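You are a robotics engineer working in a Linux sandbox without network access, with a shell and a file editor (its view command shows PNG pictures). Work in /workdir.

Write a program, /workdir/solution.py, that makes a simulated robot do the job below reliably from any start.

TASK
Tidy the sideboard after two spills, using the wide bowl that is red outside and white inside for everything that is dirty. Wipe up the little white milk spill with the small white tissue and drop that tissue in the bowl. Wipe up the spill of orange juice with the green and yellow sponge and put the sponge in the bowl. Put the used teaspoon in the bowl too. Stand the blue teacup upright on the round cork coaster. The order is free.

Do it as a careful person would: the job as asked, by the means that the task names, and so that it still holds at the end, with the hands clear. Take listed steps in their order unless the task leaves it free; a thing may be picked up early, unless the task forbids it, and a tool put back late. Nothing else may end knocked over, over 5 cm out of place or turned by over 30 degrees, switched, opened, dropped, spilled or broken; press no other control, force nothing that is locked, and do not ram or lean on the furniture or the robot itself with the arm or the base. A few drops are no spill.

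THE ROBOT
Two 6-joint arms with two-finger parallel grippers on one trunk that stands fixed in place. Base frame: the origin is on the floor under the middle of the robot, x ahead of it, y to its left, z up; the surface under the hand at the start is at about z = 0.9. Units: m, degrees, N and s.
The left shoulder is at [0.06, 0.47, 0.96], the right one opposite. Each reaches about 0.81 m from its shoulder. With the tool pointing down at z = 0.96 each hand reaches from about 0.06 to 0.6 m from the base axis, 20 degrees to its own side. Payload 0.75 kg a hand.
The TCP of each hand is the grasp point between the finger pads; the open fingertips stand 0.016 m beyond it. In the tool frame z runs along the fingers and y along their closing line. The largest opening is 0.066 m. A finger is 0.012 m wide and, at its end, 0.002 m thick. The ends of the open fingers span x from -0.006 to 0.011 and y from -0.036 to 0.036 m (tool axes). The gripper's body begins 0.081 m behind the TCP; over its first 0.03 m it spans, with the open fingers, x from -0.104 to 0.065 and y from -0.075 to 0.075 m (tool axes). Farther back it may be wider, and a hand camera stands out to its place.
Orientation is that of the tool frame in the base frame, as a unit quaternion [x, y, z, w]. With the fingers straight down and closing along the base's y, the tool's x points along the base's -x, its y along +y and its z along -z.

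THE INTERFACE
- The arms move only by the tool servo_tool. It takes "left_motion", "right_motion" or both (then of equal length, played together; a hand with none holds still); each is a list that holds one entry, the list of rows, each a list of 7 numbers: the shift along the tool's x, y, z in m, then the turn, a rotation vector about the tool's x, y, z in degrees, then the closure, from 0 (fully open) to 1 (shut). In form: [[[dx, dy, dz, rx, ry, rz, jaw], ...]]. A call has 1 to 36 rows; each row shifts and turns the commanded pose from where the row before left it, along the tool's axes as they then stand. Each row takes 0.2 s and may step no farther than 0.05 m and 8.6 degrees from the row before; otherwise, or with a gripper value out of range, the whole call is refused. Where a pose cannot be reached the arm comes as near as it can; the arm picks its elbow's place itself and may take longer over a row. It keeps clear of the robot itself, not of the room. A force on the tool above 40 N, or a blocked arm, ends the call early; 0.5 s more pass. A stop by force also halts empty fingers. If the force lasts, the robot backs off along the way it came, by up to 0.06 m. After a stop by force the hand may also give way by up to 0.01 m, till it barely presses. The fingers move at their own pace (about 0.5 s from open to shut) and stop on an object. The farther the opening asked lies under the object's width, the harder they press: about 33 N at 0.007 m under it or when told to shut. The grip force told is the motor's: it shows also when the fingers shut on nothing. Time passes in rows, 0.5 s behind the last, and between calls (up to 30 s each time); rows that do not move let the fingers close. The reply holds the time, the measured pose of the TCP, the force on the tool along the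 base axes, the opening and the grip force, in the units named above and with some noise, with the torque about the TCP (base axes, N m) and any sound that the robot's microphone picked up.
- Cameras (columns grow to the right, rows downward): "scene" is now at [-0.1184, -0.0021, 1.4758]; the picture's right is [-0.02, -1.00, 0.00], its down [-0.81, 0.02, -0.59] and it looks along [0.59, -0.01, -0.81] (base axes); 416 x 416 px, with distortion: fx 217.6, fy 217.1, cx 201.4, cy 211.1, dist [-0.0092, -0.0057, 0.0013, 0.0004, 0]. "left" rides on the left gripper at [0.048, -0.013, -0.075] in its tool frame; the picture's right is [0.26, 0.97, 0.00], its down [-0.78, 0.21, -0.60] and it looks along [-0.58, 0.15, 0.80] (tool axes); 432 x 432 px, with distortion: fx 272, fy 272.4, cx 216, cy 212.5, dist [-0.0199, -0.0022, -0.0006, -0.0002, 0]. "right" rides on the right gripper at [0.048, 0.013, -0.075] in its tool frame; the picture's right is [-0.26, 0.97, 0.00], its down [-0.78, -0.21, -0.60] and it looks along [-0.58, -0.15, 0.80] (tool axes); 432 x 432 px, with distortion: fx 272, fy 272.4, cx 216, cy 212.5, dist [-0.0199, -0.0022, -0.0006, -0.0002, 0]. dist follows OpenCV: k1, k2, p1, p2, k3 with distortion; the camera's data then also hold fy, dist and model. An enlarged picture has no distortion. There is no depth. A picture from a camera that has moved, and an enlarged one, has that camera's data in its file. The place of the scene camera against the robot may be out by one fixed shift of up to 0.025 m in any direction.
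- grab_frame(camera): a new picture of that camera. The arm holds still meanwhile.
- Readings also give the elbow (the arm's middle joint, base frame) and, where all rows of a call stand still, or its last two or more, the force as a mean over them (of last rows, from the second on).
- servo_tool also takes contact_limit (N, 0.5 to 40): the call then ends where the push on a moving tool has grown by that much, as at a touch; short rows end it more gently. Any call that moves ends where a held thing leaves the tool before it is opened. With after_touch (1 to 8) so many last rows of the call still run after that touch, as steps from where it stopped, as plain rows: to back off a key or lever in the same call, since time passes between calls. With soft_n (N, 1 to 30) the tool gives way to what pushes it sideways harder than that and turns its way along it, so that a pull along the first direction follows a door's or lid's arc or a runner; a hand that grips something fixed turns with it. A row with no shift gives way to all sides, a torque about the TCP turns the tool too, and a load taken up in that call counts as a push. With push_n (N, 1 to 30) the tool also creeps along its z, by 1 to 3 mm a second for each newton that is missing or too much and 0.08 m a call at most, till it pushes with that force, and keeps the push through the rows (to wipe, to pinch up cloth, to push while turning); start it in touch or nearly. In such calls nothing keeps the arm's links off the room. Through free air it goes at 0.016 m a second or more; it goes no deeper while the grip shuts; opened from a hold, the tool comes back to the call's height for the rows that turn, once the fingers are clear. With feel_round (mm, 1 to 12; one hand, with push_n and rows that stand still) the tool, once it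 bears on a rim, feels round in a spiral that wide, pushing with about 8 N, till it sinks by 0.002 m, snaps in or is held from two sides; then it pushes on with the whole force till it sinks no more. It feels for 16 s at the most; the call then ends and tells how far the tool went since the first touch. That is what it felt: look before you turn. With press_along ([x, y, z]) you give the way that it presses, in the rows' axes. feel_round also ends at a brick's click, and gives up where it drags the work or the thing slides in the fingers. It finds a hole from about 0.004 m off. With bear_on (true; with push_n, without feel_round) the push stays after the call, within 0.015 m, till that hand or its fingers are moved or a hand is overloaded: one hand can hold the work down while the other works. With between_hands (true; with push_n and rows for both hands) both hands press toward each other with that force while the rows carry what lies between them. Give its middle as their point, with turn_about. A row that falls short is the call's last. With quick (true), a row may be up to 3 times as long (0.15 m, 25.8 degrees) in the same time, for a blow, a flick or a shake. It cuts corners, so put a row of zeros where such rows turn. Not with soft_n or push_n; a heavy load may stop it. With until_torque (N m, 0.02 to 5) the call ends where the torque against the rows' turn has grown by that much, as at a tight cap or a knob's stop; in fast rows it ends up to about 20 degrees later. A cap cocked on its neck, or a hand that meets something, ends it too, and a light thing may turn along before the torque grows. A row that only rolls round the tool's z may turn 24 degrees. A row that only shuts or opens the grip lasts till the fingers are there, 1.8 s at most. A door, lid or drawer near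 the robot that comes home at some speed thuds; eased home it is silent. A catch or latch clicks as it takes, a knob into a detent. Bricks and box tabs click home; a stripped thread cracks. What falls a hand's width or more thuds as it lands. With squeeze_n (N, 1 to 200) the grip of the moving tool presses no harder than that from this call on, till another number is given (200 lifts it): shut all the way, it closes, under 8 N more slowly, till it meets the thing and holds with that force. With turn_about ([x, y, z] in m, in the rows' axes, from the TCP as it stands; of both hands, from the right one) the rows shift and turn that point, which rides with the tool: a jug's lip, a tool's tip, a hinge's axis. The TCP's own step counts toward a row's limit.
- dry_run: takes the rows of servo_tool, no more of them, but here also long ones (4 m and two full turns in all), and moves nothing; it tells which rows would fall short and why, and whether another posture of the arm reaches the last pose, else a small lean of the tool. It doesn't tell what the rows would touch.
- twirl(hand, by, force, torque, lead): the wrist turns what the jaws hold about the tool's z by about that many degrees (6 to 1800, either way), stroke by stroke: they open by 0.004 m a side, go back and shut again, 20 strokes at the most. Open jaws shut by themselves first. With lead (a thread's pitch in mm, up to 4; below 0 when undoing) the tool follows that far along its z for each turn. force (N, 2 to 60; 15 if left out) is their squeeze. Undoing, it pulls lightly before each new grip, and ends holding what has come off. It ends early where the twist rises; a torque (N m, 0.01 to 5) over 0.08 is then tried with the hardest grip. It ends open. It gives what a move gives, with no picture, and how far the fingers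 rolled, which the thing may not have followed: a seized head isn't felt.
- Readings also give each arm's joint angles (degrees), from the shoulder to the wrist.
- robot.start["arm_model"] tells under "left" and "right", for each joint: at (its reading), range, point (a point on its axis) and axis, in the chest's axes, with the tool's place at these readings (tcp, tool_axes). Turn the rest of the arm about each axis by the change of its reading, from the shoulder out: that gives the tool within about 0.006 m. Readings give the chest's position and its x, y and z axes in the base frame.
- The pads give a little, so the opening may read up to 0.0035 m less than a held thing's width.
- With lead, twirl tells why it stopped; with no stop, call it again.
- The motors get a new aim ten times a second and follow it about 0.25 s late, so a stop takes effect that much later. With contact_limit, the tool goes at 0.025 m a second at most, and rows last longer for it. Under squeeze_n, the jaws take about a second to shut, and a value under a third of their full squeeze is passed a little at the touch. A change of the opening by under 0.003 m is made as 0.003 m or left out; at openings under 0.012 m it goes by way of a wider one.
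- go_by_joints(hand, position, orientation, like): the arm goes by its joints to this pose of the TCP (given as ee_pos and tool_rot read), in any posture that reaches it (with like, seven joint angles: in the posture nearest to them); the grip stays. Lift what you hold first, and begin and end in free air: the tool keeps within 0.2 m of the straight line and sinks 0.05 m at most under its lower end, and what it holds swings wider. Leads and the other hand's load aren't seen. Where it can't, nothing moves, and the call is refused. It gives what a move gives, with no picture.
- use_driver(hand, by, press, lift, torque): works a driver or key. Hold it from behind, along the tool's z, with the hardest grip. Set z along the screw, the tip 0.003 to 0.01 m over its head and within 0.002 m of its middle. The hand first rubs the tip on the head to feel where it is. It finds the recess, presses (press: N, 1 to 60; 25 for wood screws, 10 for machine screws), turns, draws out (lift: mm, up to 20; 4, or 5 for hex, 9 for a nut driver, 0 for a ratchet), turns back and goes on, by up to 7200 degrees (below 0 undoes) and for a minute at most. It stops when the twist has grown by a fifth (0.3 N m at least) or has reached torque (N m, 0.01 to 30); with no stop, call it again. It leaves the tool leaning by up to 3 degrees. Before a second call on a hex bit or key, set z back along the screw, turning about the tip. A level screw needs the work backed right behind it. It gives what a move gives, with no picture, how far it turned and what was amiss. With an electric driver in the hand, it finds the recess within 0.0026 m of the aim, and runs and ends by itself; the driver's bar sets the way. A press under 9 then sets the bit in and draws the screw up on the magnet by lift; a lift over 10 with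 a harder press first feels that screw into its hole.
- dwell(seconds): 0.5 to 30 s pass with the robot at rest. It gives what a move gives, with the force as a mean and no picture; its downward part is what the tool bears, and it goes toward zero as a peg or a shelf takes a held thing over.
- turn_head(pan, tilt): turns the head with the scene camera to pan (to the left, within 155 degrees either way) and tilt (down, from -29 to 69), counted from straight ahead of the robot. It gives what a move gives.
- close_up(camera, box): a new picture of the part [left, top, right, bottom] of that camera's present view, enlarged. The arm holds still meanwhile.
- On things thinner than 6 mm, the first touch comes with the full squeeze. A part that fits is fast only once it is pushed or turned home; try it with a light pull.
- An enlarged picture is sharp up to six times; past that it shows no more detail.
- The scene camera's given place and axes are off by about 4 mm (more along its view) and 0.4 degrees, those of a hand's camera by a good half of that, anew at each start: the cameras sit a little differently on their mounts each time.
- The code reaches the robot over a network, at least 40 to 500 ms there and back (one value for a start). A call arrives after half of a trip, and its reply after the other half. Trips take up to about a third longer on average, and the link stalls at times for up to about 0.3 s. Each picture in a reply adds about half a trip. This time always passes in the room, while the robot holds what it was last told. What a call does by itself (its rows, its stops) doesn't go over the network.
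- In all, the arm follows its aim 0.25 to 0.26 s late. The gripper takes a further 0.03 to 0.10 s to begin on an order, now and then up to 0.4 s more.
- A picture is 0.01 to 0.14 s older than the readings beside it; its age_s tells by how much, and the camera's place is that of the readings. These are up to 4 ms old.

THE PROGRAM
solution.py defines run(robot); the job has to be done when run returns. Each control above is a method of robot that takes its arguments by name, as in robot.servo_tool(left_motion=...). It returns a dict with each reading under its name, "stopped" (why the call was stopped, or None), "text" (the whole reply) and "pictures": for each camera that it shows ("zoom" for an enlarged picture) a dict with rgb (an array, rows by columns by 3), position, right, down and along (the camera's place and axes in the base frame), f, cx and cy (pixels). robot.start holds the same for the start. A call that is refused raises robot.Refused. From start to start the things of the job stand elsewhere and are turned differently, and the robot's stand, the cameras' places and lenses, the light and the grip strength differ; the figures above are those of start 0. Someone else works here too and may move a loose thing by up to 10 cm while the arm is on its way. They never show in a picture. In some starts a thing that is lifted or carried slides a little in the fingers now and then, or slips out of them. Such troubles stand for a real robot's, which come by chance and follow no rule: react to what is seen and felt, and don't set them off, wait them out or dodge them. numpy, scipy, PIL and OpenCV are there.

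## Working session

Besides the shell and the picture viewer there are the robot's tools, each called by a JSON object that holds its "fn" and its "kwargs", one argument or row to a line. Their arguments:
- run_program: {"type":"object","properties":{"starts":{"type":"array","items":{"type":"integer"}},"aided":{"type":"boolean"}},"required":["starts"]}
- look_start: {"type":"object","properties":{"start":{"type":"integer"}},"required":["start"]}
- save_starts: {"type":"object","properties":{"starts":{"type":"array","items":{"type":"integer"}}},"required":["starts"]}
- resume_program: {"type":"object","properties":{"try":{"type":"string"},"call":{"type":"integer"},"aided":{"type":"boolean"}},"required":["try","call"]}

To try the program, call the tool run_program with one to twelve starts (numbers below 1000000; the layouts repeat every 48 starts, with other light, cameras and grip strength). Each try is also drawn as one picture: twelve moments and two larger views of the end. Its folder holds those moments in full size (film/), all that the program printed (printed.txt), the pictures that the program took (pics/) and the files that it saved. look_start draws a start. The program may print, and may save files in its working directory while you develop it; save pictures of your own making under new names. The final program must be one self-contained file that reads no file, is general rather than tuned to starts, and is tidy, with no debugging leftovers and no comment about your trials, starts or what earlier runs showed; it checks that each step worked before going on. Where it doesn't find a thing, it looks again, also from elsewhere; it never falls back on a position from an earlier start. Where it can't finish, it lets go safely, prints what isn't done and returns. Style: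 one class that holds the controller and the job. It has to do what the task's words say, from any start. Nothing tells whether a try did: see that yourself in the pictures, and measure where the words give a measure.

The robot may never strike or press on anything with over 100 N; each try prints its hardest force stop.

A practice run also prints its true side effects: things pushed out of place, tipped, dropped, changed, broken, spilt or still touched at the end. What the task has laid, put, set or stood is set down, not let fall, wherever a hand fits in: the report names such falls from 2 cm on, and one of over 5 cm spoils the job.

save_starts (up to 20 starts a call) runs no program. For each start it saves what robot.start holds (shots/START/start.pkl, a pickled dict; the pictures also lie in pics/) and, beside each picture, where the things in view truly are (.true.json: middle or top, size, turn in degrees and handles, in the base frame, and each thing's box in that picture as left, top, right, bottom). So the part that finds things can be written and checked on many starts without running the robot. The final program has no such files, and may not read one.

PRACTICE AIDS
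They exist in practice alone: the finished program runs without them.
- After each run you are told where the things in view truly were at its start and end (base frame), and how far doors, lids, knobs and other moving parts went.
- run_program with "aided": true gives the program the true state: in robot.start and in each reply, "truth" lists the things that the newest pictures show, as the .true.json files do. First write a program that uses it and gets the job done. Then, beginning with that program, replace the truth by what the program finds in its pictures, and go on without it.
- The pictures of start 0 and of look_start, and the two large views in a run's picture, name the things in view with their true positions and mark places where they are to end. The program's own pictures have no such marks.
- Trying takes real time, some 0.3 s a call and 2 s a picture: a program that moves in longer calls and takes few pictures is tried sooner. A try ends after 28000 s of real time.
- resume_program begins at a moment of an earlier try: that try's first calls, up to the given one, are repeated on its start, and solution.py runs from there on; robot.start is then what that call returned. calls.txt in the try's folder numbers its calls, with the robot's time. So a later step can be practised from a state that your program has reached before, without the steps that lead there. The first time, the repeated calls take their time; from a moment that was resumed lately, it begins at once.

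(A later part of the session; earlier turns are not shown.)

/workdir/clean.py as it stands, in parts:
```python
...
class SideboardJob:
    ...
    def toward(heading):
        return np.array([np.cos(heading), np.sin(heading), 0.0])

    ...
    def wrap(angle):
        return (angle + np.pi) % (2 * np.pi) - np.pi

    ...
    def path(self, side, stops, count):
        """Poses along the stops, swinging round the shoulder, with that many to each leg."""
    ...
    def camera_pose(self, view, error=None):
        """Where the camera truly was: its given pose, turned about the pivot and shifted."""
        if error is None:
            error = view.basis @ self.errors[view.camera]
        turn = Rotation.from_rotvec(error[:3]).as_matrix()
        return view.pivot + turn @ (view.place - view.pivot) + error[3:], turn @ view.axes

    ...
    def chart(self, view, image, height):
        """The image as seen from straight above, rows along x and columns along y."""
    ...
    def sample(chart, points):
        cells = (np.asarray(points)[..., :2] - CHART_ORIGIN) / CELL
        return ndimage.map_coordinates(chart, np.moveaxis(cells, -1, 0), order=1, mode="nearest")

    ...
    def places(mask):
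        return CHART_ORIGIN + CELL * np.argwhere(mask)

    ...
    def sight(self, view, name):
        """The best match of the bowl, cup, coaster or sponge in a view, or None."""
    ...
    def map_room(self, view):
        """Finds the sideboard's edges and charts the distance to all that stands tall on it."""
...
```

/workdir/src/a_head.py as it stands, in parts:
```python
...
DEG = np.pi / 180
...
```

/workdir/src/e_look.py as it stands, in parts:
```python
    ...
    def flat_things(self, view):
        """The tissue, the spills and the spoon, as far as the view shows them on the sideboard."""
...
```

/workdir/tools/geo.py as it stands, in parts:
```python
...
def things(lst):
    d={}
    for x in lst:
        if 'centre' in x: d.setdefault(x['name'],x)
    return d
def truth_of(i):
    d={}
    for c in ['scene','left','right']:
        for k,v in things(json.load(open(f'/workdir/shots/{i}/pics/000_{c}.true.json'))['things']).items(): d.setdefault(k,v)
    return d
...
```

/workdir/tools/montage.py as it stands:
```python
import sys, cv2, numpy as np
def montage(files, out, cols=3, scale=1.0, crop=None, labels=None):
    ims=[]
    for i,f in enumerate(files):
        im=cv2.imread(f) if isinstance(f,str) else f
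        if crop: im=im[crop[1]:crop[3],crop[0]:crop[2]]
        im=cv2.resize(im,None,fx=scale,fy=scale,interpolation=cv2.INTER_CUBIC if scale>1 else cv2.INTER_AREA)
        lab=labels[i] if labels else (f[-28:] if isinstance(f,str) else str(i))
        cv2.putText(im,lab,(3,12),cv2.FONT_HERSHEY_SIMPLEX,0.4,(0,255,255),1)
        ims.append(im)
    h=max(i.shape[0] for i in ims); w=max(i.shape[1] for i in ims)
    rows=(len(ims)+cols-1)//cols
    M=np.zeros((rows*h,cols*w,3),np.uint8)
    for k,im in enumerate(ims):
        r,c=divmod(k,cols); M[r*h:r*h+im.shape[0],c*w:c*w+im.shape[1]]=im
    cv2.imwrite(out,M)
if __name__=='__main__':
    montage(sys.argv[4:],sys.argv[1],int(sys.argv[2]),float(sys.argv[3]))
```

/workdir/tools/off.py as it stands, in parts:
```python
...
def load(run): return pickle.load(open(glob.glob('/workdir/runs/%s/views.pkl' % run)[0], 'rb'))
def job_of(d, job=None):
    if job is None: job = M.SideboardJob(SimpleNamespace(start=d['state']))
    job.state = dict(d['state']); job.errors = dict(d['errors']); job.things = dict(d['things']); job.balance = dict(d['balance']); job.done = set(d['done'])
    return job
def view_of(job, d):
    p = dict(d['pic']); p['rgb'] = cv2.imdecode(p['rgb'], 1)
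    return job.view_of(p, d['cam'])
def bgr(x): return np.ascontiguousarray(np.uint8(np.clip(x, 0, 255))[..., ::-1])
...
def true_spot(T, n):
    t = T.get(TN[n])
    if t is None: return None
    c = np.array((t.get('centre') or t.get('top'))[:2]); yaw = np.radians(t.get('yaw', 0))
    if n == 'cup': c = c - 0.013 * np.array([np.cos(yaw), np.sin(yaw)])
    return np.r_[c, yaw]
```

{"fn": "run_program", "kwargs": {
  "starts": [9,57,49,51,55,56,58,59,60,61,62,63],
  "aided": true
}}

```text
start 9: the program ran to its end; ended at 14 s after 13 calls; force stops 0; side effects: sponge was laid on the spill, not wiped over it; picture: runs/019_start9/film.png
truly, at the start (base frame, m): small tissue middle [0.409, -0.083, 0.905], its own corners [[0.348, -0.063, 0.9], [0.39, -0.151, 0.9], [0.475, -0.113, 0.906], [0.429, -0.017, 0.9]], 92% lying open; noodle bowl middle [0.356, 0.087, 0.942], turned -177.0 degrees; teaspoon middle [0.502, 0.252, 0.907], turned 167.0 degrees; sponge middle [0.318, 0.257, 0.916]; teacup middle [0.31, -0.232, 0.931], turned -7.0 degrees; coaster top [0.604, 0.093, 0.906], turned 22.0 degrees; purple towel middle [0.578, -0.568, 1.111], its own corners [[0.589, -0.306, 0.903], [0.48, -0.881, 0.906], [0.689, -0.922, 1.101], [0.701, -0.26, 1.101]], 24% lying open; spare vacuum jug middle [0.595, -0.405, 1.067], turned 107.0 degrees; spare vacuum jug middle [0.595, -0.58, 1.067], turned 107.0 degrees; spare vacuum jug middle [0.594, -0.755, 1.055], turned 107.0 degrees; coaster middle [0.604, 0.093, 0.903], turned 22.0 degrees
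truly, at the end (base frame, m): small tissue middle [0.409, -0.083, 0.905], its own corners [[0.348, -0.063, 0.9], [0.39, -0.151, 0.9], [0.475, -0.113, 0.906], [0.429, -0.017, 0.9]], 92% lying open; noodle bowl middle [0.356, 0.087, 0.942], turned -177.0 degrees; teaspoon middle [0.502, 0.252, 0.907], turned 167.0 degrees; sponge middle [0.318, 0.257, 0.916]; teacup middle [0.31, -0.232, 0.931], turned -7.0 degrees; coaster top [0.604, 0.093, 0.906], turned 22.0 degrees; water jug lid middle [0.552, 0.62, 1.226], turned to -0.0 degrees (shut 0.0, open 80.0); water jug middle [0.532, 0.624, 1.058], turned -11.0 degrees; purple towel middle [0.578, -0.568, 1.111], its own corners [[0.589, -0.306, 0.903], [0.48, -0.881, 0.906], [0.689, -0.922, 1.101], [0.701, -0.26, 1.101]], 24% lying open; spare vacuum jug middle [0.594, -0.755, 1.055], turned 107.0 degrees; spare vacuum jug middle [0.595, -0.58, 1.067], turned 107.0 degrees
truly, parts that move: water jug lid turns from 0 (shut) to 80 (open) degrees: -0 at the start, -0 to -0 on the way, -0 at the end

start 57: the program ran to its end; ended at 16 s after 13 calls; force stops 0; side effects: sponge was laid on the spill, not wiped over it; picture: runs/019_start57/film.png
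truly, at the start (base frame, m): small tissue middle [0.409, -0.083, 0.905], its own corners [[0.348, -0.063, 0.9], [0.39, -0.151, 0.9], [0.475, -0.113, 0.906], [0.429, -0.017, 0.9]], 92% lying open; noodle bowl middle [0.356, 0.087, 0.942], turned -177.0 degrees; teaspoon middle [0.502, 0.252, 0.907], turned 167.0 degrees; sponge middle [0.318, 0.257, 0.916]; teacup middle [0.31, -0.232, 0.931], turned -7.0 degrees; coaster top [0.604, 0.093, 0.906], turned 22.0 degrees; purple towel middle [0.578, -0.568, 1.111], its own corners [[0.589, -0.306, 0.903], [0.48, -0.881, 0.906], [0.689, -0.922, 1.101], [0.701, -0.26, 1.101]], 24% lying open; spare vacuum jug middle [0.595, -0.405, 1.067], turned 107.0 degrees; spare vacuum jug middle [0.595, -0.58, 1.067], turned 107.0 degrees; spare vacuum jug middle [0.594, -0.755, 1.055], turned 107.0 degrees; coaster middle [0.604, 0.093, 0.903], turned 22.0 degrees
truly, at the end (base frame, m): small tissue middle [0.409, -0.083, 0.905], its own corners [[0.348, -0.063, 0.9], [0.39, -0.151, 0.9], [0.475, -0.113, 0.906], [0.429, -0.017, 0.9]], 92% lying open; noodle bowl middle [0.356, 0.087, 0.942], turned -177.0 degrees; teaspoon middle [0.502, 0.252, 0.907], turned 167.0 degrees; sponge middle [0.318, 0.257, 0.916]; teacup middle [0.31, -0.232, 0.931], turned -7.0 degrees; coaster top [0.604, 0.093, 0.906], turned 22.0 degrees; water jug lid middle [0.552, 0.62, 1.226], turned to -0.0 degrees (shut 0.0, open 80.0); water jug middle [0.532, 0.624, 1.058], turned -11.0 degrees; purple towel middle [0.578, -0.568, 1.111], its own corners [[0.589, -0.306, 0.903], [0.48, -0.881, 0.906], [0.689, -0.922, 1.101], [0.701, -0.26, 1.101]], 24% lying open; spare vacuum jug middle [0.595, -0.58, 1.067], turned 107.0 degrees; spare vacuum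 jug middle [0.594, -0.755, 1.055], turned 107.0 degrees
truly, parts that move: water jug lid turns from 0 (shut) to 80 (open) degrees: -0 at the start, -0 to -0 on the way, -0 at the end

start 49: the program ran to its end; ended at 14 s after 13 calls; force stops 0; side effects: sponge was laid on the spill, not wiped over it; picture: runs/019_start49/film.png
truly, at the start (base frame, m): small tissue middle [0.459, -0.083, 0.905], its own corners [[0.398, -0.063, 0.9], [0.44, -0.151, 0.9], [0.525, -0.113, 0.906], [0.479, -0.017, 0.9]], 92% lying open; noodle bowl middle [0.42, 0.09, 0.942], turned -90.0 degrees; teaspoon middle [0.573, 0.368, 0.907], turned -53.0 degrees; sponge middle [0.349, 0.259, 0.916]; teacup middle [0.399, -0.237, 0.931], turned -31.0 degrees; coaster top [0.661, 0.221, 0.906], turned -70.0 degrees; purple towel middle [0.628, -0.568, 1.111], its own corners [[0.639, -0.306, 0.903], [0.53, -0.881, 0.906], [0.739, -0.922, 1.101], [0.751, -0.26, 1.101]], 24% lying open; spare vacuum jug middle [0.645, -0.405, 1.067], turned 107.0 degrees; spare vacuum jug middle [0.645, -0.58, 1.067], turned 107.0 degrees; spare vacuum jug middle [0.644, -0.755, 1.055], turned 107.0 degrees
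truly, at the end (base frame, m): small tissue middle [0.459, -0.083, 0.905], its own corners [[0.398, -0.063, 0.9], [0.44, -0.151, 0.9], [0.525, -0.113, 0.906], [0.479, -0.017, 0.9]], 92% lying open; noodle bowl middle [0.42, 0.09, 0.942], turned -90.0 degrees; teaspoon middle [0.573, 0.368, 0.907], turned -53.0 degrees; sponge middle [0.349, 0.259, 0.916]; teacup middle [0.399, -0.237, 0.931], turned -31.0 degrees; coaster top [0.661, 0.221, 0.906], turned -70.0 degrees; water jug lid middle [0.602, 0.62, 1.226], turned to -0.0 degrees (shut 0.0, open 80.0); water jug middle [0.582, 0.624, 1.058], turned -11.0 degrees
truly, parts that move: water jug lid turns from 0 (shut) to 80 (open) degrees: -0 at the start, -0 to -0 on the way, -0 at the end

start 51: the program ran to its end; ended at 14 s after 13 calls; force stops 0; side effects: sponge was laid on the spill, not wiped over it; picture: runs/019_start51/film.png
truly, at the start (base frame, m): small tissue middle [0.409, -0.083, 0.905], its own corners [[0.348, -0.063, 0.9], [0.39, -0.151, 0.9], [0.475, -0.113, 0.906], [0.429, -0.017, 0.9]], 92% lying open; noodle bowl middle [0.315, 0.095, 0.942], turned 96.0 degrees; teaspoon middle [0.472, 0.271, 0.907], turned 85.0 degrees; sponge middle [0.314, 0.27, 0.916]; teacup middle [0.395, -0.236, 0.931], turned -74.0 degrees; coaster top [0.575, 0.143, 0.906], turned 74.0 degrees; purple towel middle [0.578, -0.568, 1.111], its own corners [[0.589, -0.306, 0.903], [0.48, -0.881, 0.906], [0.689, -0.922, 1.101], [0.701, -0.26, 1.101]], 24% lying open; spare vacuum jug middle [0.595, -0.405, 1.067], turned 107.0 degrees; spare vacuum jug middle [0.595, -0.58, 1.067], turned 107.0 degrees; coaster middle [0.575, 0.143, 0.903], turned 74.0 degrees; spare vacuum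 jug middle [0.594, -0.755, 1.055], turned 107.0 degrees
truly, at the end (base frame, m): small tissue middle [0.409, -0.083, 0.905], its own corners [[0.348, -0.063, 0.9], [0.39, -0.151, 0.9], [0.475, -0.113, 0.906], [0.429, -0.017, 0.9]], 92% lying open; noodle bowl middle [0.315, 0.095, 0.942], turned 96.0 degrees; teaspoon middle [0.472, 0.271, 0.907], turned 85.0 degrees; sponge middle [0.314, 0.27, 0.916]; teacup middle [0.395, -0.236, 0.931], turned -74.0 degrees; coaster top [0.575, 0.143, 0.906], turned 74.0 degrees; water jug lid middle [0.552, 0.62, 1.226], turned to -0.0 degrees (shut 0.0, open 80.0); water jug middle [0.532, 0.624, 1.058], turned -11.0 degrees; purple towel middle [0.578, -0.568, 1.111], its own corners [[0.589, -0.306, 0.903], [0.48, -0.881, 0.906], [0.689, -0.922, 1.101], [0.701, -0.26, 1.101]], 24% lying open; spare vacuum jug middle [0.594, -0.755, 1.055], turned 107.0 degrees; spare vacuum jug middle [0.595, -0.58, 1.067], turned 107.0 degrees
truly, parts that move: water jug lid turns from 0 (shut) to 80 (open) degrees: -0 at the start, -0 to -0 on the way, -0 at the end

start 55: the program ran to its end; ended at 13 s after 13 calls; force stops 0; side effects: sponge was laid on the spill, not wiped over it; picture: runs/019_start55/film.png
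truly, at the start (base frame, m): small tissue middle [0.459, -0.083, 0.905], its own corners [[0.398, -0.063, 0.9], [0.44, -0.151, 0.9], [0.525, -0.113, 0.906], [0.479, -0.017, 0.9]], 92% lying open; noodle bowl middle [0.42, 0.09, 0.942], turned -90.0 degrees; teaspoon middle [0.507, 0.304, 0.907], turned 108.0 degrees; sponge middle [0.331, 0.259, 0.916]; teacup middle [0.375, -0.225, 0.931], turned 34.0 degrees; coaster top [0.644, 0.215, 0.906], turned 47.0 degrees; purple towel middle [0.628, -0.568, 1.111], its own corners [[0.639, -0.306, 0.903], [0.53, -0.881, 0.906], [0.739, -0.922, 1.101], [0.751, -0.26, 1.101]], 24% lying open; spare vacuum jug middle [0.645, -0.405, 1.067], turned 107.0 degrees; spare vacuum jug middle [0.645, -0.58, 1.067], turned 107.0 degrees; coaster middle [0.644, 0.215, 0.903], turned 47.0 degrees
truly, at the end (base frame, m): small tissue middle [0.459, -0.083, 0.905], its own corners [[0.398, -0.063, 0.9], [0.44, -0.151, 0.9], [0.525, -0.113, 0.906], [0.479, -0.017, 0.9]], 92% lying open; noodle bowl middle [0.42, 0.09, 0.942], turned -90.0 degrees; teaspoon middle [0.507, 0.304, 0.907], turned 108.0 degrees; sponge middle [0.331, 0.259, 0.916]; teacup middle [0.375, -0.225, 0.931], turned 34.0 degrees; coaster top [0.644, 0.215, 0.906], turned 47.0 degrees; water jug lid middle [0.602, 0.62, 1.226], turned to -0.0 degrees (shut 0.0, open 80.0); water jug middle [0.582, 0.624, 1.058], turned -11.0 degrees
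truly, parts that move: water jug lid turns from 0 (shut) to 80 (open) degrees: -0 at the start, -0 to -0 on the way, -0 at the end

start 56: the program ran to its end; ended at 14 s after 13 calls; force stops 0; side effects: sponge was laid on the spill, not wiped over it; picture: runs/019_start56/film.png
truly, at the start (base frame, m): small tissue middle [0.409, -0.083, 0.905], its own corners [[0.348, -0.063, 0.9], [0.39, -0.151, 0.9], [0.475, -0.113, 0.906], [0.429, -0.017, 0.9]], 92% lying open; noodle bowl middle [0.37, 0.09, 0.942], turned -90.0 degrees; teaspoon middle [0.444, 0.446, 0.907], turned -84.0 degrees; sponge middle [0.35, 0.262, 0.916]; teacup middle [0.35, -0.227, 0.931], turned -119.0 degrees; coaster top [0.602, 0.109, 0.906], turned 95.0 degrees; purple towel middle [0.578, -0.568, 1.111], its own corners [[0.589, -0.306, 0.903], [0.48, -0.881, 0.906], [0.689, -0.922, 1.101], [0.701, -0.26, 1.101]], 24% lying open; spare vacuum jug middle [0.595, -0.405, 1.067], turned 107.0 degrees; spare vacuum jug middle [0.595, -0.58, 1.067], turned 107.0 degrees; spare vacuum jug middle [0.594, -0.755, 1.055], turned 107.0 degrees; coaster middle [0.602, 0.109, 0.903], turned 95.0 degrees
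truly, at the end (base frame, m): small tissue middle [0.409, -0.083, 0.905], its own corners [[0.348, -0.063, 0.9], [0.39, -0.151, 0.9], [0.475, -0.113, 0.906], [0.429, -0.017, 0.9]], 92% lying open; noodle bowl middle [0.37, 0.09, 0.942], turned -90.0 degrees; teaspoon middle [0.444, 0.446, 0.907], turned -84.0 degrees; sponge middle [0.35, 0.262, 0.916]; teacup middle [0.35, -0.227, 0.931], turned -119.0 degrees; coaster top [0.602, 0.109, 0.906], turned 95.0 degrees; water jug lid middle [0.552, 0.62, 1.226], turned to -0.0 degrees (shut 0.0, open 80.0); water jug middle [0.532, 0.624, 1.058], turned -11.0 degrees; purple towel middle [0.578, -0.568, 1.111], its own corners [[0.589, -0.306, 0.903], [0.48, -0.881, 0.906], [0.689, -0.922, 1.101], [0.701, -0.26, 1.101]], 24% lying open; spare vacuum jug middle [0.594, -0.755, 1.055], turned 107.0 degrees; spare vacuum jug middle [0.595, -0.58, 1.067], turned 107.0 degrees
truly, parts that move: water jug lid turns from 0 (shut) to 80 (open) degrees: -0 at the start, -0 to -0 on the way, -0 at the end

start 58: the program ran to its end; ended at 18 s after 13 calls; force stops 0; side effects: sponge was laid on the spill, not wiped over it; picture: runs/019_start58/film.png
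truly, at the start (base frame, m): small tissue middle [0.409, -0.083, 0.905], its own corners [[0.348, -0.063, 0.9], [0.39, -0.151, 0.9], [0.475, -0.113, 0.906], [0.429, -0.017, 0.9]], 92% lying open; noodle bowl middle [0.375, 0.082, 0.942], turned 180.0 degrees; teaspoon middle [0.536, 0.274, 0.907], turned 165.0 degrees; sponge middle [0.342, 0.252, 0.916]; teacup middle [0.33, -0.237, 0.931], turned -37.0 degrees; coaster top [0.584, 0.157, 0.906], turned -170.0 degrees; purple towel middle [0.578, -0.568, 1.111], its own corners [[0.589, -0.306, 0.903], [0.48, -0.881, 0.906], [0.689, -0.922, 1.101], [0.701, -0.26, 1.101]], 24% lying open; spare vacuum jug middle [0.595, -0.405, 1.067], turned 107.0 degrees; spare vacuum jug middle [0.595, -0.58, 1.067], turned 107.0 degrees; coaster middle [0.584, 0.157, 0.903], turned -170.0 degrees; spare vacuum jug middle [0.594, -0.755, 1.055], turned 107.0 degrees
truly, at the end (base frame, m): small tissue middle [0.409, -0.083, 0.905], its own corners [[0.348, -0.063, 0.9], [0.39, -0.151, 0.9], [0.475, -0.113, 0.906], [0.429, -0.017, 0.9]], 92% lying open; noodle bowl middle [0.375, 0.082, 0.942], turned 180.0 degrees; teaspoon middle [0.536, 0.274, 0.907], turned 165.0 degrees; sponge middle [0.342, 0.252, 0.916]; teacup middle [0.33, -0.237, 0.931], turned -37.0 degrees; coaster top [0.584, 0.157, 0.906], turned -170.0 degrees; water jug lid middle [0.552, 0.62, 1.226], turned to -0.0 degrees (shut 0.0, open 80.0); water jug middle [0.532, 0.624, 1.058], turned -11.0 degrees; purple towel middle [0.578, -0.568, 1.111], its own corners [[0.589, -0.306, 0.903], [0.48, -0.881, 0.906], [0.689, -0.922, 1.101], [0.701, -0.26, 1.101]], 24% lying open; spare vacuum jug middle [0.594, -0.755, 1.055], turned 107.0 degrees; spare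 vacuum jug middle [0.595, -0.58, 1.067], turned 107.0 degrees
truly, parts that move: water jug lid turns from 0 (shut) to 80 (open) degrees: -0 at the start, -0 to -0 on the way, -0 at the end

start 59: the program ran to its end; ended at 12 s after 13 calls; force stops 0; side effects: sponge was laid on the spill, not wiped over it; picture: runs/019_start59/film.png
truly, at the start (base frame, m): small tissue middle [0.409, -0.083, 0.905], its own corners [[0.348, -0.063, 0.9], [0.39, -0.151, 0.9], [0.475, -0.113, 0.906], [0.429, -0.017, 0.9]], 92% lying open; noodle bowl middle [0.37, 0.09, 0.942], turned -90.0 degrees; teaspoon middle [0.49, 0.373, 0.907], turned -55.0 degrees; sponge middle [0.323, 0.236, 0.916]; teacup middle [0.283, -0.156, 0.931], turned -87.0 degrees; coaster top [0.578, 0.217, 0.906], turned 42.0 degrees; purple towel middle [0.578, -0.568, 1.111], its own corners [[0.589, -0.306, 0.903], [0.48, -0.881, 0.906], [0.689, -0.922, 1.101], [0.701, -0.26, 1.101]], 24% lying open; spare vacuum jug middle [0.595, -0.405, 1.067], turned 107.0 degrees; spare vacuum jug middle [0.595, -0.58, 1.067], turned 107.0 degrees; coaster middle [0.578, 0.217, 0.903], turned 42.0 degrees; spare vacuum jug middle [0.594, -0.755, 1.055], turned 107.0 degrees
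truly, at the end (base frame, m): small tissue middle [0.409, -0.083, 0.905], its own corners [[0.348, -0.063, 0.9], [0.39, -0.151, 0.9], [0.475, -0.113, 0.906], [0.429, -0.017, 0.9]], 92% lying open; noodle bowl middle [0.37, 0.09, 0.942], turned -90.0 degrees; teaspoon middle [0.49, 0.373, 0.907], turned -55.0 degrees; sponge middle [0.323, 0.236, 0.916]; teacup middle [0.283, -0.156, 0.931], turned -87.0 degrees; coaster top [0.578, 0.217, 0.906], turned 42.0 degrees; water jug lid middle [0.552, 0.62, 1.226], turned to -0.0 degrees (shut 0.0, open 80.0); water jug middle [0.532, 0.624, 1.058], turned -11.0 degrees; purple towel middle [0.578, -0.568, 1.111], its own corners [[0.589, -0.306, 0.903], [0.48, -0.881, 0.906], [0.689, -0.922, 1.101], [0.701, -0.26, 1.101]], 24% lying open; spare vacuum jug middle [0.595, -0.58, 1.067], turned 107.0 degrees; spare vacuum jug middle [0.594, -0.755, 1.055], turned 107.0 degrees
truly, parts that move: water jug lid turns from 0 (shut) to 80 (open) degrees: -0 at the start, -0 to -0 on the way, -0 at the end

start 60: the program ran to its end; ended at 15 s after 13 calls; force stops 0; side effects: sponge was laid on the spill, not wiped over it; picture: runs/019_start60/film.png
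truly, at the start (base frame, m): small tissue middle [0.409, -0.133, 0.905], its own corners [[0.348, -0.113, 0.9], [0.39, -0.201, 0.9], [0.475, -0.163, 0.906], [0.429, -0.067, 0.9]], 92% lying open; noodle bowl middle [0.37, 0.04, 0.942], turned -90.0 degrees; teaspoon middle [0.568, 0.352, 0.907], turned -98.0 degrees; sponge middle [0.339, 0.209, 0.916]; teacup middle [0.284, -0.148, 0.931], turned 97.0 degrees; coaster top [0.561, 0.074, 0.906], turned -112.0 degrees; spare vacuum jug middle [0.595, -0.455, 1.067], turned 107.0 degrees; purple towel middle [0.578, -0.618, 1.111], its own corners [[0.589, -0.356, 0.903], [0.48, -0.931, 0.906], [0.689, -0.972, 1.101], [0.701, -0.31, 1.101]], 24% lying open; spare vacuum jug middle [0.595, -0.63, 1.067], turned 107.0 degrees; coaster middle [0.561, 0.074, 0.903], turned -112.0 degrees; spare vacuum jug middle [0.594, -0.805, 1.055], turned 107.0 degrees
truly, at the end (base frame, m): small tissue middle [0.409, -0.133, 0.905], its own corners [[0.348, -0.113, 0.9], [0.39, -0.201, 0.9], [0.475, -0.163, 0.906], [0.429, -0.067, 0.9]], 92% lying open; noodle bowl middle [0.37, 0.04, 0.942], turned -90.0 degrees; teaspoon middle [0.568, 0.352, 0.907], turned -98.0 degrees; sponge middle [0.339, 0.209, 0.916]; teacup middle [0.284, -0.148, 0.931], turned 97.0 degrees; coaster top [0.561, 0.074, 0.906], turned -112.0 degrees; water jug lid middle [0.552, 0.57, 1.226], turned to -0.0 degrees (shut 0.0, open 80.0); water jug middle [0.532, 0.574, 1.058], turned -11.0 degrees; purple towel middle [0.578, -0.618, 1.111], its own corners [[0.589, -0.356, 0.903], [0.48, -0.931, 0.906], [0.689, -0.972, 1.101], [0.701, -0.31, 1.101]], 24% lying open; spare vacuum jug middle [0.595, -0.63, 1.067], turned 107.0 degrees
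truly, parts that move: water jug lid turns from 0 (shut) to 80 (open) degrees: -0 at the start, -0 to -0 on the way, -0 at the end

start 61: the program ran to its end; ended at 14 s after 13 calls; force stops 0; side effects: sponge was laid on the spill, not wiped over it; picture: runs/019_start61/film.png
truly, at the start (base frame, m): small tissue middle [0.409, -0.183, 0.905], its own corners [[0.348, -0.163, 0.9], [0.39, -0.251, 0.9], [0.475, -0.213, 0.906], [0.429, -0.117, 0.9]], 92% lying open; noodle bowl middle [0.37, -0.01, 0.942], turned -90.0 degrees; teaspoon middle [0.579, 0.25, 0.907], turned -51.0 degrees; sponge middle [0.303, 0.139, 0.916]; teacup middle [0.308, -0.333, 0.931], turned -109.0 degrees; coaster top [0.601, 0.102, 0.906], turned -177.0 degrees; coaster middle [0.601, 0.102, 0.903], turned -177.0 degrees; centre drawer middle [0.404, -0.189, 0.748], slid to 0.0 (shut 0.0, open 0.268)
truly, at the end (base frame, m): small tissue middle [0.409, -0.183, 0.905], its own corners [[0.348, -0.163, 0.9], [0.39, -0.251, 0.9], [0.475, -0.213, 0.906], [0.429, -0.117, 0.9]], 92% lying open; noodle bowl middle [0.37, -0.01, 0.942], turned -90.0 degrees; teaspoon middle [0.579, 0.25, 0.907], turned -51.0 degrees; sponge middle [0.303, 0.139, 0.916]; teacup middle [0.308, -0.333, 0.931], turned -109.0 degrees; coaster top [0.601, 0.102, 0.906], turned -177.0 degrees; purple towel middle [0.577, -0.668, 1.111], its own corners [[0.589, -0.406, 0.903], [0.48, -0.981, 0.906], [0.689, -1.022, 1.101], [0.701, -0.36, 1.101]], 24% lying open; water jug lid middle [0.552, 0.52, 1.226], turned to -0.0 degrees (shut 0.0, open 80.0); water jug middle [0.533, 0.523, 1.058], turned -11.0 degrees; spare vacuum jug middle [0.595, -0.68, 1.067], turned 107.0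 degrees
truly, parts that move: centre drawer slides from 0 (shut) to 268 (open) mm: 0 at the start, 0 to 0 on the way, 0 at the end; water jug lid turns from 0 (shut) to 80 (open) degrees: -0 at the start, -0 to -0 on the way, -0 at the end

start 62: the program ran to its end; ended at 10 s after 13 calls; force stops 0; side effects: sponge was laid on the spill, not wiped over it; picture: runs/019_start62/film.png
truly, at the start (base frame, m): small tissue middle [0.409, -0.083, 0.905], its own corners [[0.348, -0.063, 0.9], [0.39, -0.151, 0.9], [0.475, -0.113, 0.906], [0.429, -0.017, 0.9]], 92% lying open; noodle bowl middle [0.37, 0.09, 0.942], turned -90.0 degrees; teaspoon middle [0.474, 0.426, 0.907], turned -89.0 degrees; sponge middle [0.405, 0.262, 0.916]; teacup middle [0.304, -0.203, 0.931], turned 175.0 degrees; coaster top [0.605, 0.109, 0.906], turned -115.0 degrees; purple towel middle [0.578, -0.568, 1.111], its own corners [[0.589, -0.306, 0.903], [0.48, -0.881, 0.906], [0.689, -0.922, 1.101], [0.701, -0.26, 1.101]], 24% lying open; spare vacuum jug middle [0.595, -0.405, 1.067], turned 107.0 degrees; spare vacuum jug middle [0.595, -0.58, 1.067], turned 107.0 degrees; spare vacuum jug middle [0.594, -0.755, 1.055], turned 107.0 degrees; coaster middle [0.605, 0.109, 0.903], turned -115.0 degrees
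truly, at the end (base frame, m): small tissue middle [0.409, -0.083, 0.905], its own corners [[0.348, -0.063, 0.9], [0.39, -0.151, 0.9], [0.475, -0.113, 0.906], [0.429, -0.017, 0.9]], 92% lying open; noodle bowl middle [0.37, 0.09, 0.942], turned -90.0 degrees; teaspoon middle [0.474, 0.426, 0.907], turned -89.0 degrees; sponge middle [0.405, 0.262, 0.916]; teacup middle [0.304, -0.203, 0.931], turned 175.0 degrees; coaster top [0.605, 0.109, 0.906], turned -115.0 degrees; water jug lid middle [0.552, 0.62, 1.226], turned to -0.0 degrees (shut 0.0, open 80.0); water jug middle [0.532, 0.624, 1.058], turned -11.0 degrees; purple towel middle [0.578, -0.568, 1.111], its own corners [[0.589, -0.306, 0.903], [0.48, -0.881, 0.906], [0.689, -0.922, 1.101], [0.701, -0.26, 1.101]], 24% lying open; spare vacuum jug middle [0.594, -0.755, 1.055], turned 107.0 degrees; spare vacuum jug middle [0.595, -0.58, 1.067], turned 107.0 degrees
truly, parts that move: water jug lid turns from 0 (shut) to 80 (open) degrees: -0 at the start, -0 to -0 on the way, -0 at the end

start 63: the program ran to its end; ended at 16 s after 13 calls; force stops 0; side effects: sponge was laid on the spill, not wiped over it; picture: runs/019_start63/film.png
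truly, at the start (base frame, m): small tissue middle [0.409, -0.083, 0.905], its own corners [[0.348, -0.063, 0.9], [0.39, -0.151, 0.9], [0.475, -0.113, 0.906], [0.429, -0.017, 0.9]], 92% lying open; noodle bowl middle [0.34, 0.085, 0.942], turned -87.0 degrees; teaspoon middle [0.532, 0.438, 0.907], turned 145.0 degrees; sponge middle [0.337, 0.248, 0.916]; teacup middle [0.282, -0.124, 0.931], turned -79.0 degrees; coaster top [0.562, 0.221, 0.906], turned 111.0 degrees; purple towel middle [0.578, -0.568, 1.111], its own corners [[0.589, -0.306, 0.903], [0.48, -0.881, 0.906], [0.689, -0.922, 1.101], [0.701, -0.26, 1.101]], 24% lying open; spare vacuum jug middle [0.595, -0.405, 1.067], turned 107.0 degrees; spare vacuum jug middle [0.595, -0.58, 1.067], turned 107.0 degrees; coaster middle [0.562, 0.221, 0.903], turned 111.0 degrees; spare vacuum jug middle [0.594, -0.755, 1.055], turned 107.0 degrees
truly, at the end (base frame, m): small tissue middle [0.409, -0.083, 0.905], its own corners [[0.348, -0.063, 0.9], [0.39, -0.151, 0.9], [0.475, -0.113, 0.906], [0.429, -0.017, 0.9]], 92% lying open; noodle bowl middle [0.34, 0.085, 0.942], turned -87.0 degrees; teaspoon middle [0.532, 0.438, 0.907], turned 145.0 degrees; sponge middle [0.337, 0.248, 0.916]; teacup middle [0.282, -0.124, 0.931], turned -79.0 degrees; coaster top [0.562, 0.221, 0.906], turned 111.0 degrees; water jug lid middle [0.552, 0.62, 1.226], turned to -0.0 degrees (shut 0.0, open 80.0); water jug middle [0.532, 0.624, 1.058], turned -11.0 degrees; purple towel middle [0.578, -0.568, 1.111], its own corners [[0.589, -0.306, 0.903], [0.48, -0.881, 0.906], [0.689, -0.922, 1.101], [0.701, -0.26, 1.101]], 24% lying open; spare vacuum jug middle [0.594, -0.755, 1.055], turned 107.0 degrees; spare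 vacuum jug middle [0.595, -0.58, 1.067], turned 107.0 degrees
truly, parts that move: water jug lid turns from 0 (shut) to 80 (open) degrees: -0 at the start, -0 to -0 on the way, -0 at the end
```

```bash
cd /workdir; cat > exp/t7.py <<'E'
import sys; sys.path.insert(0,'/workdir/tools')
from off import *
from geo import truth_of
out=[]
def add(name,job,v,T):
    got={}
    job.find_spoon=lambda view,shown,*a: got.update(shown=shown.copy())
    job.done=set(); f=job.flat_things(v)
    t=true_spot(T,'spoon'); off=np.mean([job.things[n][:2]-true_spot(T,n)[:2] for n in ('bowl','sponge')],0); t[:2]+=off
    out.append(dict(name=name,rgb=np.uint8(np.clip(job.chart(v,v.rgb,0.908),0,255)),shown=got['shown'],eye=job.camera_pose(v)[0],t=t))
    tx=np.array(T['small tissue']['centre'][:2])+off
    print(name,'front %.3f'%job.front,'jugs',[(j-tx).round(3) for j in job.jugs],{k:((p.middle-tx).round(3),int(p.area*1e4)) for k,p in f.items()})
for r in sorted(glob.glob('runs/019_*')):
    D=load(r[5:]); s=int(r.split('start')[1]); T=truth_of(s%48)
    job=job_of(D[0]); job.map_room(view_of(job,D[0])); v=view_of(job,D[1])
    S={n:job.sight(v,n) for n in M.SHAPES}; print({n:(s and round(s.cover,2)) for n,s in S.items()})
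    job.things={n:s.spot for n,s in S.items() if s}
    add('%dx3'%s,job,v,T); add('%dx5'%s,job,view_of(job,D[2]),T)
pickle.dump(out,open('/tmp/spoonset2.pkl','wb')); print(len(out))
ims=[]
for s in out:
    c=((s['t'][:2]-M.CHART_ORIGIN)/M.CELL).astype(int); ims.append(bgr(s['rgb'][c[0]-65:c[0]+65,c[1]-65:c[1]+65][::-1,::-1]*1.8))
cv2.imwrite('/tmp/a.png',cv2.resize(np.vstack([np.hstack(ims[k:k+8]) for k in range(0,24,8)]),None,fx=1.3,fy=1.3))
E
python exp/t7.py
```

```text
{'bowl': 1.0, 'cup': 1.0, 'coaster': 1.0, 'sponge': 1.0}
49x3 front 0.271 jugs [array([0.152, 0.722])] {'tissue': (array([ 0.008, -0.002]), 100), 'milk': (array([0.116, 0.032]), 14), 'juice': (array([-0.066,  0.456]), 26)}
49x5 front 0.271 jugs [array([0.152, 0.722])] {'tissue': (array([ 0.008, -0.002]), 98), 'milk': (array([0.115, 0.031]), 14), 'juice': (array([-0.067,  0.455]), 27)}
{'bowl': 1.0, 'cup': 1.0, 'coaster': 1.0, 'sponge': 1.0}
51x3 front 0.216 jugs [array([0.138, 0.723])] {'tissue': (array([0.006, 0.005]), 93), 'milk': (array([0.11 , 0.037]), 13), 'juice': (array([-0.066,  0.451]), 24)}
51x5 front 0.216 jugs [array([0.138, 0.723])] {'tissue': (array([0.005, 0.004]), 92), 'milk': (array([0.109, 0.037]), 13), 'juice': (array([-0.066,  0.451]), 24)}
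{'bowl': 1.0, 'cup': 1.0, 'coaster': 1.0, 'sponge': 1.0}
55x3 front 0.263 jugs [array([0.15 , 0.718])] {'tissue': (array([0.006, 0.001]), 96), 'milk': (array([0.11 , 0.034]), 13), 'juice': (array([-0.065,  0.454]), 25)}
55x5 front 0.263 jugs [array([0.15 , 0.718])] {'tissue': (array([0.005, 0.001]), 94), 'milk': (array([0.109, 0.034]), 13), 'juice': (array([-0.066,  0.454]), 25)}
{'bowl': 1.0, 'cup': 1.0, 'coaster': 1.0, 'sponge': 1.0}
56x3 front 0.225 jugs [array([0.16 , 0.711])] {'tissue': (array([ 0.006, -0.001]), 96), 'milk': (array([0.112, 0.032]), 13), 'juice': (array([-0.065,  0.454]), 26)}
56x5 front 0.225 jugs [array([0.16 , 0.711])] {'tissue': (array([ 0.005, -0.001]), 95), 'milk': (array([0.112, 0.031]), 13), 'juice': (array([-0.065,  0.454]), 26)}
{'bowl': 1.0, 'cup': 1.0, 'coaster': 1.0, 'sponge': 1.0}
57x3 front 0.221 jugs [array([0.154, 0.717])] {'tissue': (array([0.006, 0.   ]), 96), 'milk': (array([0.112, 0.033]), 13), 'juice': (array([-0.066,  0.455]), 24)}
57x5 front 0.221 jugs [array([0.154, 0.717])] {'tissue': (array([ 0.006, -0.   ]), 95), 'milk': (array([0.112, 0.033]), 13), 'juice': (array([-0.066,  0.455]), 25)}
{'bowl': 1.0, 'cup': 1.0, 'coaster': 0.88, 'sponge': 1.0}
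58x3 front 0.224 jugs [array([0.148, 0.731])] {'tissue': (array([ 0.006, -0.004]), 101), 'milk': (array([0.114, 0.028]), 14), 'juice': (array([-0.065,  0.457]), 26)}
58x5 front 0.224 jugs [array([0.148, 0.731])] {'tissue': (array([ 0.005, -0.005]), 99), 'milk': (array([0.114, 0.028]), 14), 'juice': (array([-0.065,  0.456]), 26)}
{'bowl': 1.0, 'cup': 1.0, 'coaster': 1.0, 'sponge': 1.0}
59x3 front 0.235 jugs [array([0.155, 0.709])] {'tissue': (array([0.006, 0.   ]), 96), 'milk': (array([0.112, 0.033]), 13), 'juice': (array([-0.068,  0.451]), 29)}
59x5 front 0.235 jugs [array([0.155, 0.709])] {'tissue': (array([0.006, 0.   ]), 95), 'milk': (array([0.112, 0.032]), 13), 'juice': (array([-0.068,  0.45 ]), 28)}
{'bowl': 1.0, 'cup': 0.92, 'coaster': 0.67, 'sponge': 1.0}
60x3 front 0.229 jugs [array([0.143, 0.721])] {'tissue': (array([0.011, 0.008]), 87), 'milk': (array([0.112, 0.035]), 12), 'juice': (array([-0.066,  0.451]), 23)}
60x5 front 0.229 jugs [array([0.143, 0.721])] {'tissue': (array([0.01 , 0.006]), 86), 'milk': (array([0.111, 0.035]), 13), 'juice': (array([-0.066,  0.451]), 23)}
{'bowl': 1.0, 'cup': 1.0, 'coaster': 1.0, 'sponge': 1.0}
61x3 front 0.216 jugs [array([0.144, 0.724])] {'tissue': (array([ 0.007, -0.001]), 94), 'milk': (array([0.113, 0.032]), 13), 'juice': (array([-0.069,  0.452]), 29)}
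61x5 front 0.216 jugs [array([0.144, 0.724])] {'tissue': (array([ 0.007, -0.001]), 94), 'milk': (array([0.112, 0.032]), 13), 'juice': (array([-0.069,  0.452]), 28)}
{'bowl': 1.0, 'cup': 1.0, 'coaster': 1.0, 'sponge': 1.0}
62x3 front 0.228 jugs [array([0.158, 0.714])] {'tissue': (array([ 0.006, -0.002]), 96), 'milk': (array([0.112, 0.031]), 13), 'juice': (array([-0.065,  0.455]), 25)}
62x5 front 0.228 jugs [array([0.158, 0.714])] {'tissue': (array([ 0.005, -0.003]), 96), 'milk': (array([0.112, 0.031]), 13), 'juice': (array([-0.066,  0.456]), 25)}
{'bowl': 1.0, 'cup': 0.96, 'coaster': 1.0, 'sponge': 1.0}
63x3 front 0.210 jugs [array([0.152, 0.731])] {'tissue': (array([0.004, 0.002]), 93), 'milk': (array([0.109, 0.032]), 13), 'juice': (array([-0.063,  0.456]), 25)}
63x5 front 0.210 jugs [array([0.152, 0.731])] {'tissue': (array([0.004, 0.   ]), 92), 'milk': (array([0.108, 0.031]), 13), 'juice': (array([-0.064,  0.455]), 25)}
{'bowl': 1.0, 'cup': 1.0, 'coaster': 1.0, 'sponge': 1.0}
9x3 front 0.214 jugs [array([0.139, 0.726])] {'tissue': (array([ 0.008, -0.   ]), 96), 'milk': (array([0.113, 0.033]), 13), 'juice': (array([-0.067,  0.455]), 25)}
9x5 front 0.214 jugs [array([0.139, 0.726])] {'tissue': (array([ 0.007, -0.001]), 96), 'milk': (array([0.113, 0.033]), 13), 'juice': (array([-0.068,  0.454]), 25)}
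24
```

View /tmp/a.png

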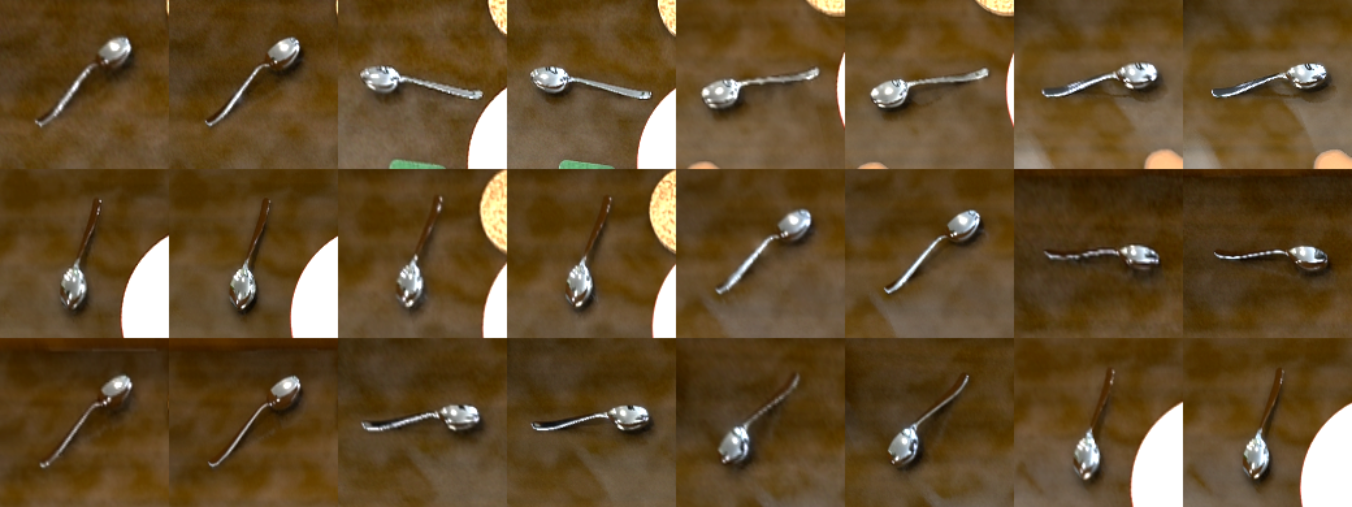

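```bash
cd /workdir; cat > exp/t9.py <<'E'
import sys; sys.path.insert(0,'/workdir/tools')
from off import *
from scipy import ndimage
from itertools import product
J=M.SideboardJob; DEG=M.DEG
S=pickle.load(open('/tmp/spoonset.pkl','rb'))+[s for s in pickle.load(open('/tmp/spoonset2.pkl','rb')) if s['name'].endswith('x3')]
for s in S:
    s['hand']=' ' in s['name']
    sh=ndimage.binary_erosion(s['shown'],iterations=2); s['sh']=sh
    rgb=cv2.GaussianBlur(s['rgb'].astype(np.float32),(0,0),0.7); s['f']=rgb[tuple(ndimage.distance_transform_edt(~sh,return_distances=False,return_indices=True))]
    s['g']=cv2.medianBlur(np.uint8(s['f']),31).astype(np.float32)
    s['g2']=cv2.medianBlur(np.uint8(s['f']),15).astype(np.float32)
    t=s['t']; s['vis']=J.sample(sh.astype(float),t[:2]+np.linspace(-.065,.065,14)[:,None]*J.toward(t[2])[:2]).mean()
def score(s,sat,fl,sur,cap,sm,aw):
    rgb,ground=s['f'],s['g']
    glint=np.maximum(rgb-ground,0)[...,2]+0.7*np.maximum(ground-rgb,0)[...,0]
    glint=np.minimum(glint/(0.35*ground.mean(2)+12),1)*s['sh']
    ovals=cv2.GaussianBlur(glint,(0,0),6)-sur*cv2.GaussianBlur(glint,(0,0),20)
    peaks=(ovals==cv2.dilate(ovals,np.ones((15,15))))&(ovals>0.1)
    heads=J.places(peaks)[np.argsort(-ovals[peaks])[:10]]
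    heads=(heads[:,None]+np.array(list(product(np.arange(-3,4)*0.003,repeat=2)))).reshape(-1,2)
    if not len(heads): return 0,0,0,0
    angles=np.arange(0,2*np.pi,3*DEG); along=np.c_[np.cos(angles),np.sin(angles)]; eye=s['eye']
    slant=((heads-eye[:2])/(eye[2]-.9))[:,None,None]*np.linspace(0.004,-0.006,14)[:,None]
    line=heads[:,None,None]+along[:,None]*np.linspace(0.03,0.11,14)[:,None]+slant
    aside=(along[:,::-1]*[-aw,aw])[:,None]
    st=np.minimum(np.abs(np.log((rgb+10)/(s['g2']+10))).max(2)/sat,1)*s['sh']; st=cv2.GaussianBlur(st,(0,0),sm)
    ridge=np.minimum(J.sample(st,line)-fl*np.maximum(J.sample(st,line+aside),J.sample(st,line-aside)),cap).mean(2)
    sc=np.sqrt(np.maximum(ridge,0)*np.maximum(J.sample(ovals,heads),0)[:,None])
    t=s['t']; near=np.linalg.norm(heads-t[:2],axis=1)<0.1
    good=(np.linalg.norm(heads-t[:2]-0.046*J.toward(t[2])[:2],axis=1)<0.02)[:,None]&(np.abs(J.wrap(angles+np.pi-t[2]))<15*DEG)
    h,a=np.unravel_index((sc*good).argmax(),sc.shape); e=heads[h]+0.048*along[a]-t[:2]
    return (sc*good).max(),(sc*~near[:,None]).max(),e@J.toward(t[2]+np.pi/2)[:2],J.wrap(angles[a]+np.pi-t[2])/DEG
hand=len(sys.argv)>2
for p in eval(sys.argv[1]):
    R=[(s['name'],s['vis'],*score(s,*p)) for s in S if s['hand']==hand]
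    print(p,'true',[(r[0],round(float(r[2]),2)) for r in sorted([r for r in R if r[1]>0.9],key=lambda r:r[2])[:4]],'false',[(r[0],round(float(r[3]),2)) for r in sorted(R,key=lambda r:-r[3])[:4]],'err',np.abs([r[4:] for r in R if r[1]>.9]).max(0),flush=True)
E
python exp/t9.py "[(0.35,1,1.3,0.5,1,0.012),(0.25,1,1.3,0.5,1,0.012),(0.35,1.5,1.3,0.5,1,0.012),(0.25,1.3,1.6,0.5,1,0.01),(0.25,1,1.6,0.4,1,0.01),(0.5,1,1.6,0.3,1,0.01)]" | cut -c1-300
```

```text
(0.35, 1, 1.3, 0.5, 1, 0.012) true [('start21', 0.38), ('58x3', 0.39), ('57x3', 0.39), ('start32', 0.39)] false [('start0', 0.28), ('start6', 0.27), ('start9', 0.25), ('start6', 0.25)] err [0.004 6.   ]
(0.25, 1, 1.3, 0.5, 1, 0.012) true [('start21', 0.32), ('57x3', 0.35), ('start9', 0.36), ('58x3', 0.36)] false [('start0', 0.3), ('start6', 0.28), ('start9', 0.26), ('start32', 0.26)] err [0.005 6.   ]
(0.35, 1.5, 1.3, 0.5, 1, 0.012) true [('start21', 0.21), ('9x3', 0.26), ('58x3', 0.27), ('57x3', 0.27)] false [('start0', 0.24), ('start9', 0.2), ('51x3', 0.19), ('start6', 0.19)] err [0.005 7.   ]
(0.25, 1.3, 1.6, 0.5, 1, 0.01) true [('start21', 0.1), ('start9', 0.18), ('start22', 0.2), ('start4', 0.21)] false [('start0', 0.21), ('start32', 0.19), ('55x3', 0.19), ('51x3', 0.18)] err [0.005 7.   ]
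(0.25, 1, 1.6, 0.4, 1, 0.01) true [('start21', 0.26), ('start22', 0.29), ('start9', 0.29), ('start29', 0.29)] false [('start32', 0.25), ('start0', 0.23), ('55x3', 0.21), ('start6', 0.21)] err [0.004 6.   ]
(0.5, 1, 1.6, 0.3, 1, 0.01) true [('start32', 0.27), ('58x3', 0.29), ('start21', 0.29), ('start4', 0.29)] false [('start32', 0.19), ('start0', 0.19), ('start6', 0.19), ('start9', 0.18)] err [0.004 6.   ]
```

```bash
cd /workdir; python exp/t9.py "[(0.5,1,1.3,0.5,1,0.012),(0.7,1,1.3,0.3,1,0.012),(0.5,1,1.6,0.5,1,0.012),(0.5,1.2,1.0,0.4,1,0.012),(0.6,1.3,1.3,0.3,1,0.012),(0.5,1,1.3,0.5,1.4,0.012)]" | cut -c1-300;  python exp/t9.py "[(0.5,1,1.3,0.5,1,0.012),(0.5,1,1.6,0.5,1,0.012)]" hand | cut -c1-300
```

```text
(0.5, 1, 1.3, 0.5, 1, 0.012) true [('58x3', 0.37), ('start9', 0.4), ('start32', 0.4), ('57x3', 0.4)] false [('start0', 0.26), ('start6', 0.25), ('51x3', 0.24), ('start9', 0.24)] err [0.004 7.   ]
(0.7, 1, 1.3, 0.3, 1, 0.012) true [('58x3', 0.31), ('57x3', 0.32), ('start9', 0.32), ('start32', 0.33)] false [('start0', 0.21), ('start6', 0.21), ('start9', 0.19), ('51x3', 0.19)] err [0.003 6.   ]
(0.5, 1, 1.6, 0.5, 1, 0.012) true [('58x3', 0.34), ('start32', 0.35), ('start4', 0.36), ('start9', 0.36)] false [('start0', 0.23), ('start6', 0.23), ('start9', 0.22), ('9x3', 0.21)] err [0.004 7.   ]
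(0.5, 1.2, 1.0, 0.4, 1, 0.012) true [('58x3', 0.36), ('57x3', 0.37), ('start9', 0.38), ('9x3', 0.38)] false [('start0', 0.25), ('51x3', 0.23), ('start9', 0.22), ('start6', 0.22)] err [0.003 6.   ]
(0.6, 1.3, 1.3, 0.3, 1, 0.012) true [('58x3', 0.28), ('57x3', 0.3), ('start32', 0.3), ('start9', 0.3)] false [('start0', 0.2), ('start9', 0.18), ('51x3', 0.17), ('start6', 0.17)] err [0.003 6.   ]
(0.5, 1, 1.3, 0.5, 1.4, 0.012) true [('58x3', 0.36), ('start9', 0.39), ('57x3', 0.39), ('9x3', 0.39)] false [('start0', 0.25), ('start6', 0.24), ('51x3', 0.23), ('start9', 0.23)] err [0.004 6.   ]
(0.5, 1, 1.3, 0.5, 1, 0.012) true [('start9 l20', 0.0), ('start25 r45', 0.23), ('start2 l20', 0.31), ('start25 r51', 0.34)] false [('start6 r63', 0.3), ('start5 l76', 0.3), ('start6 r51', 0.28), ('start25 r51', 0.28)] err [ 0.008 13.   ]
(0.5, 1, 1.6, 0.5, 1, 0.012) true [('start9 l20', 0.0), ('start25 r45', 0.2), ('start2 l20', 0.25), ('start25 r51', 0.3)] false [('start5 l76', 0.28), ('start6 r63', 0.28), ('start6 r51', 0.26), ('start25 r51', 0.26)] err [ 0.008 13.   ]
```

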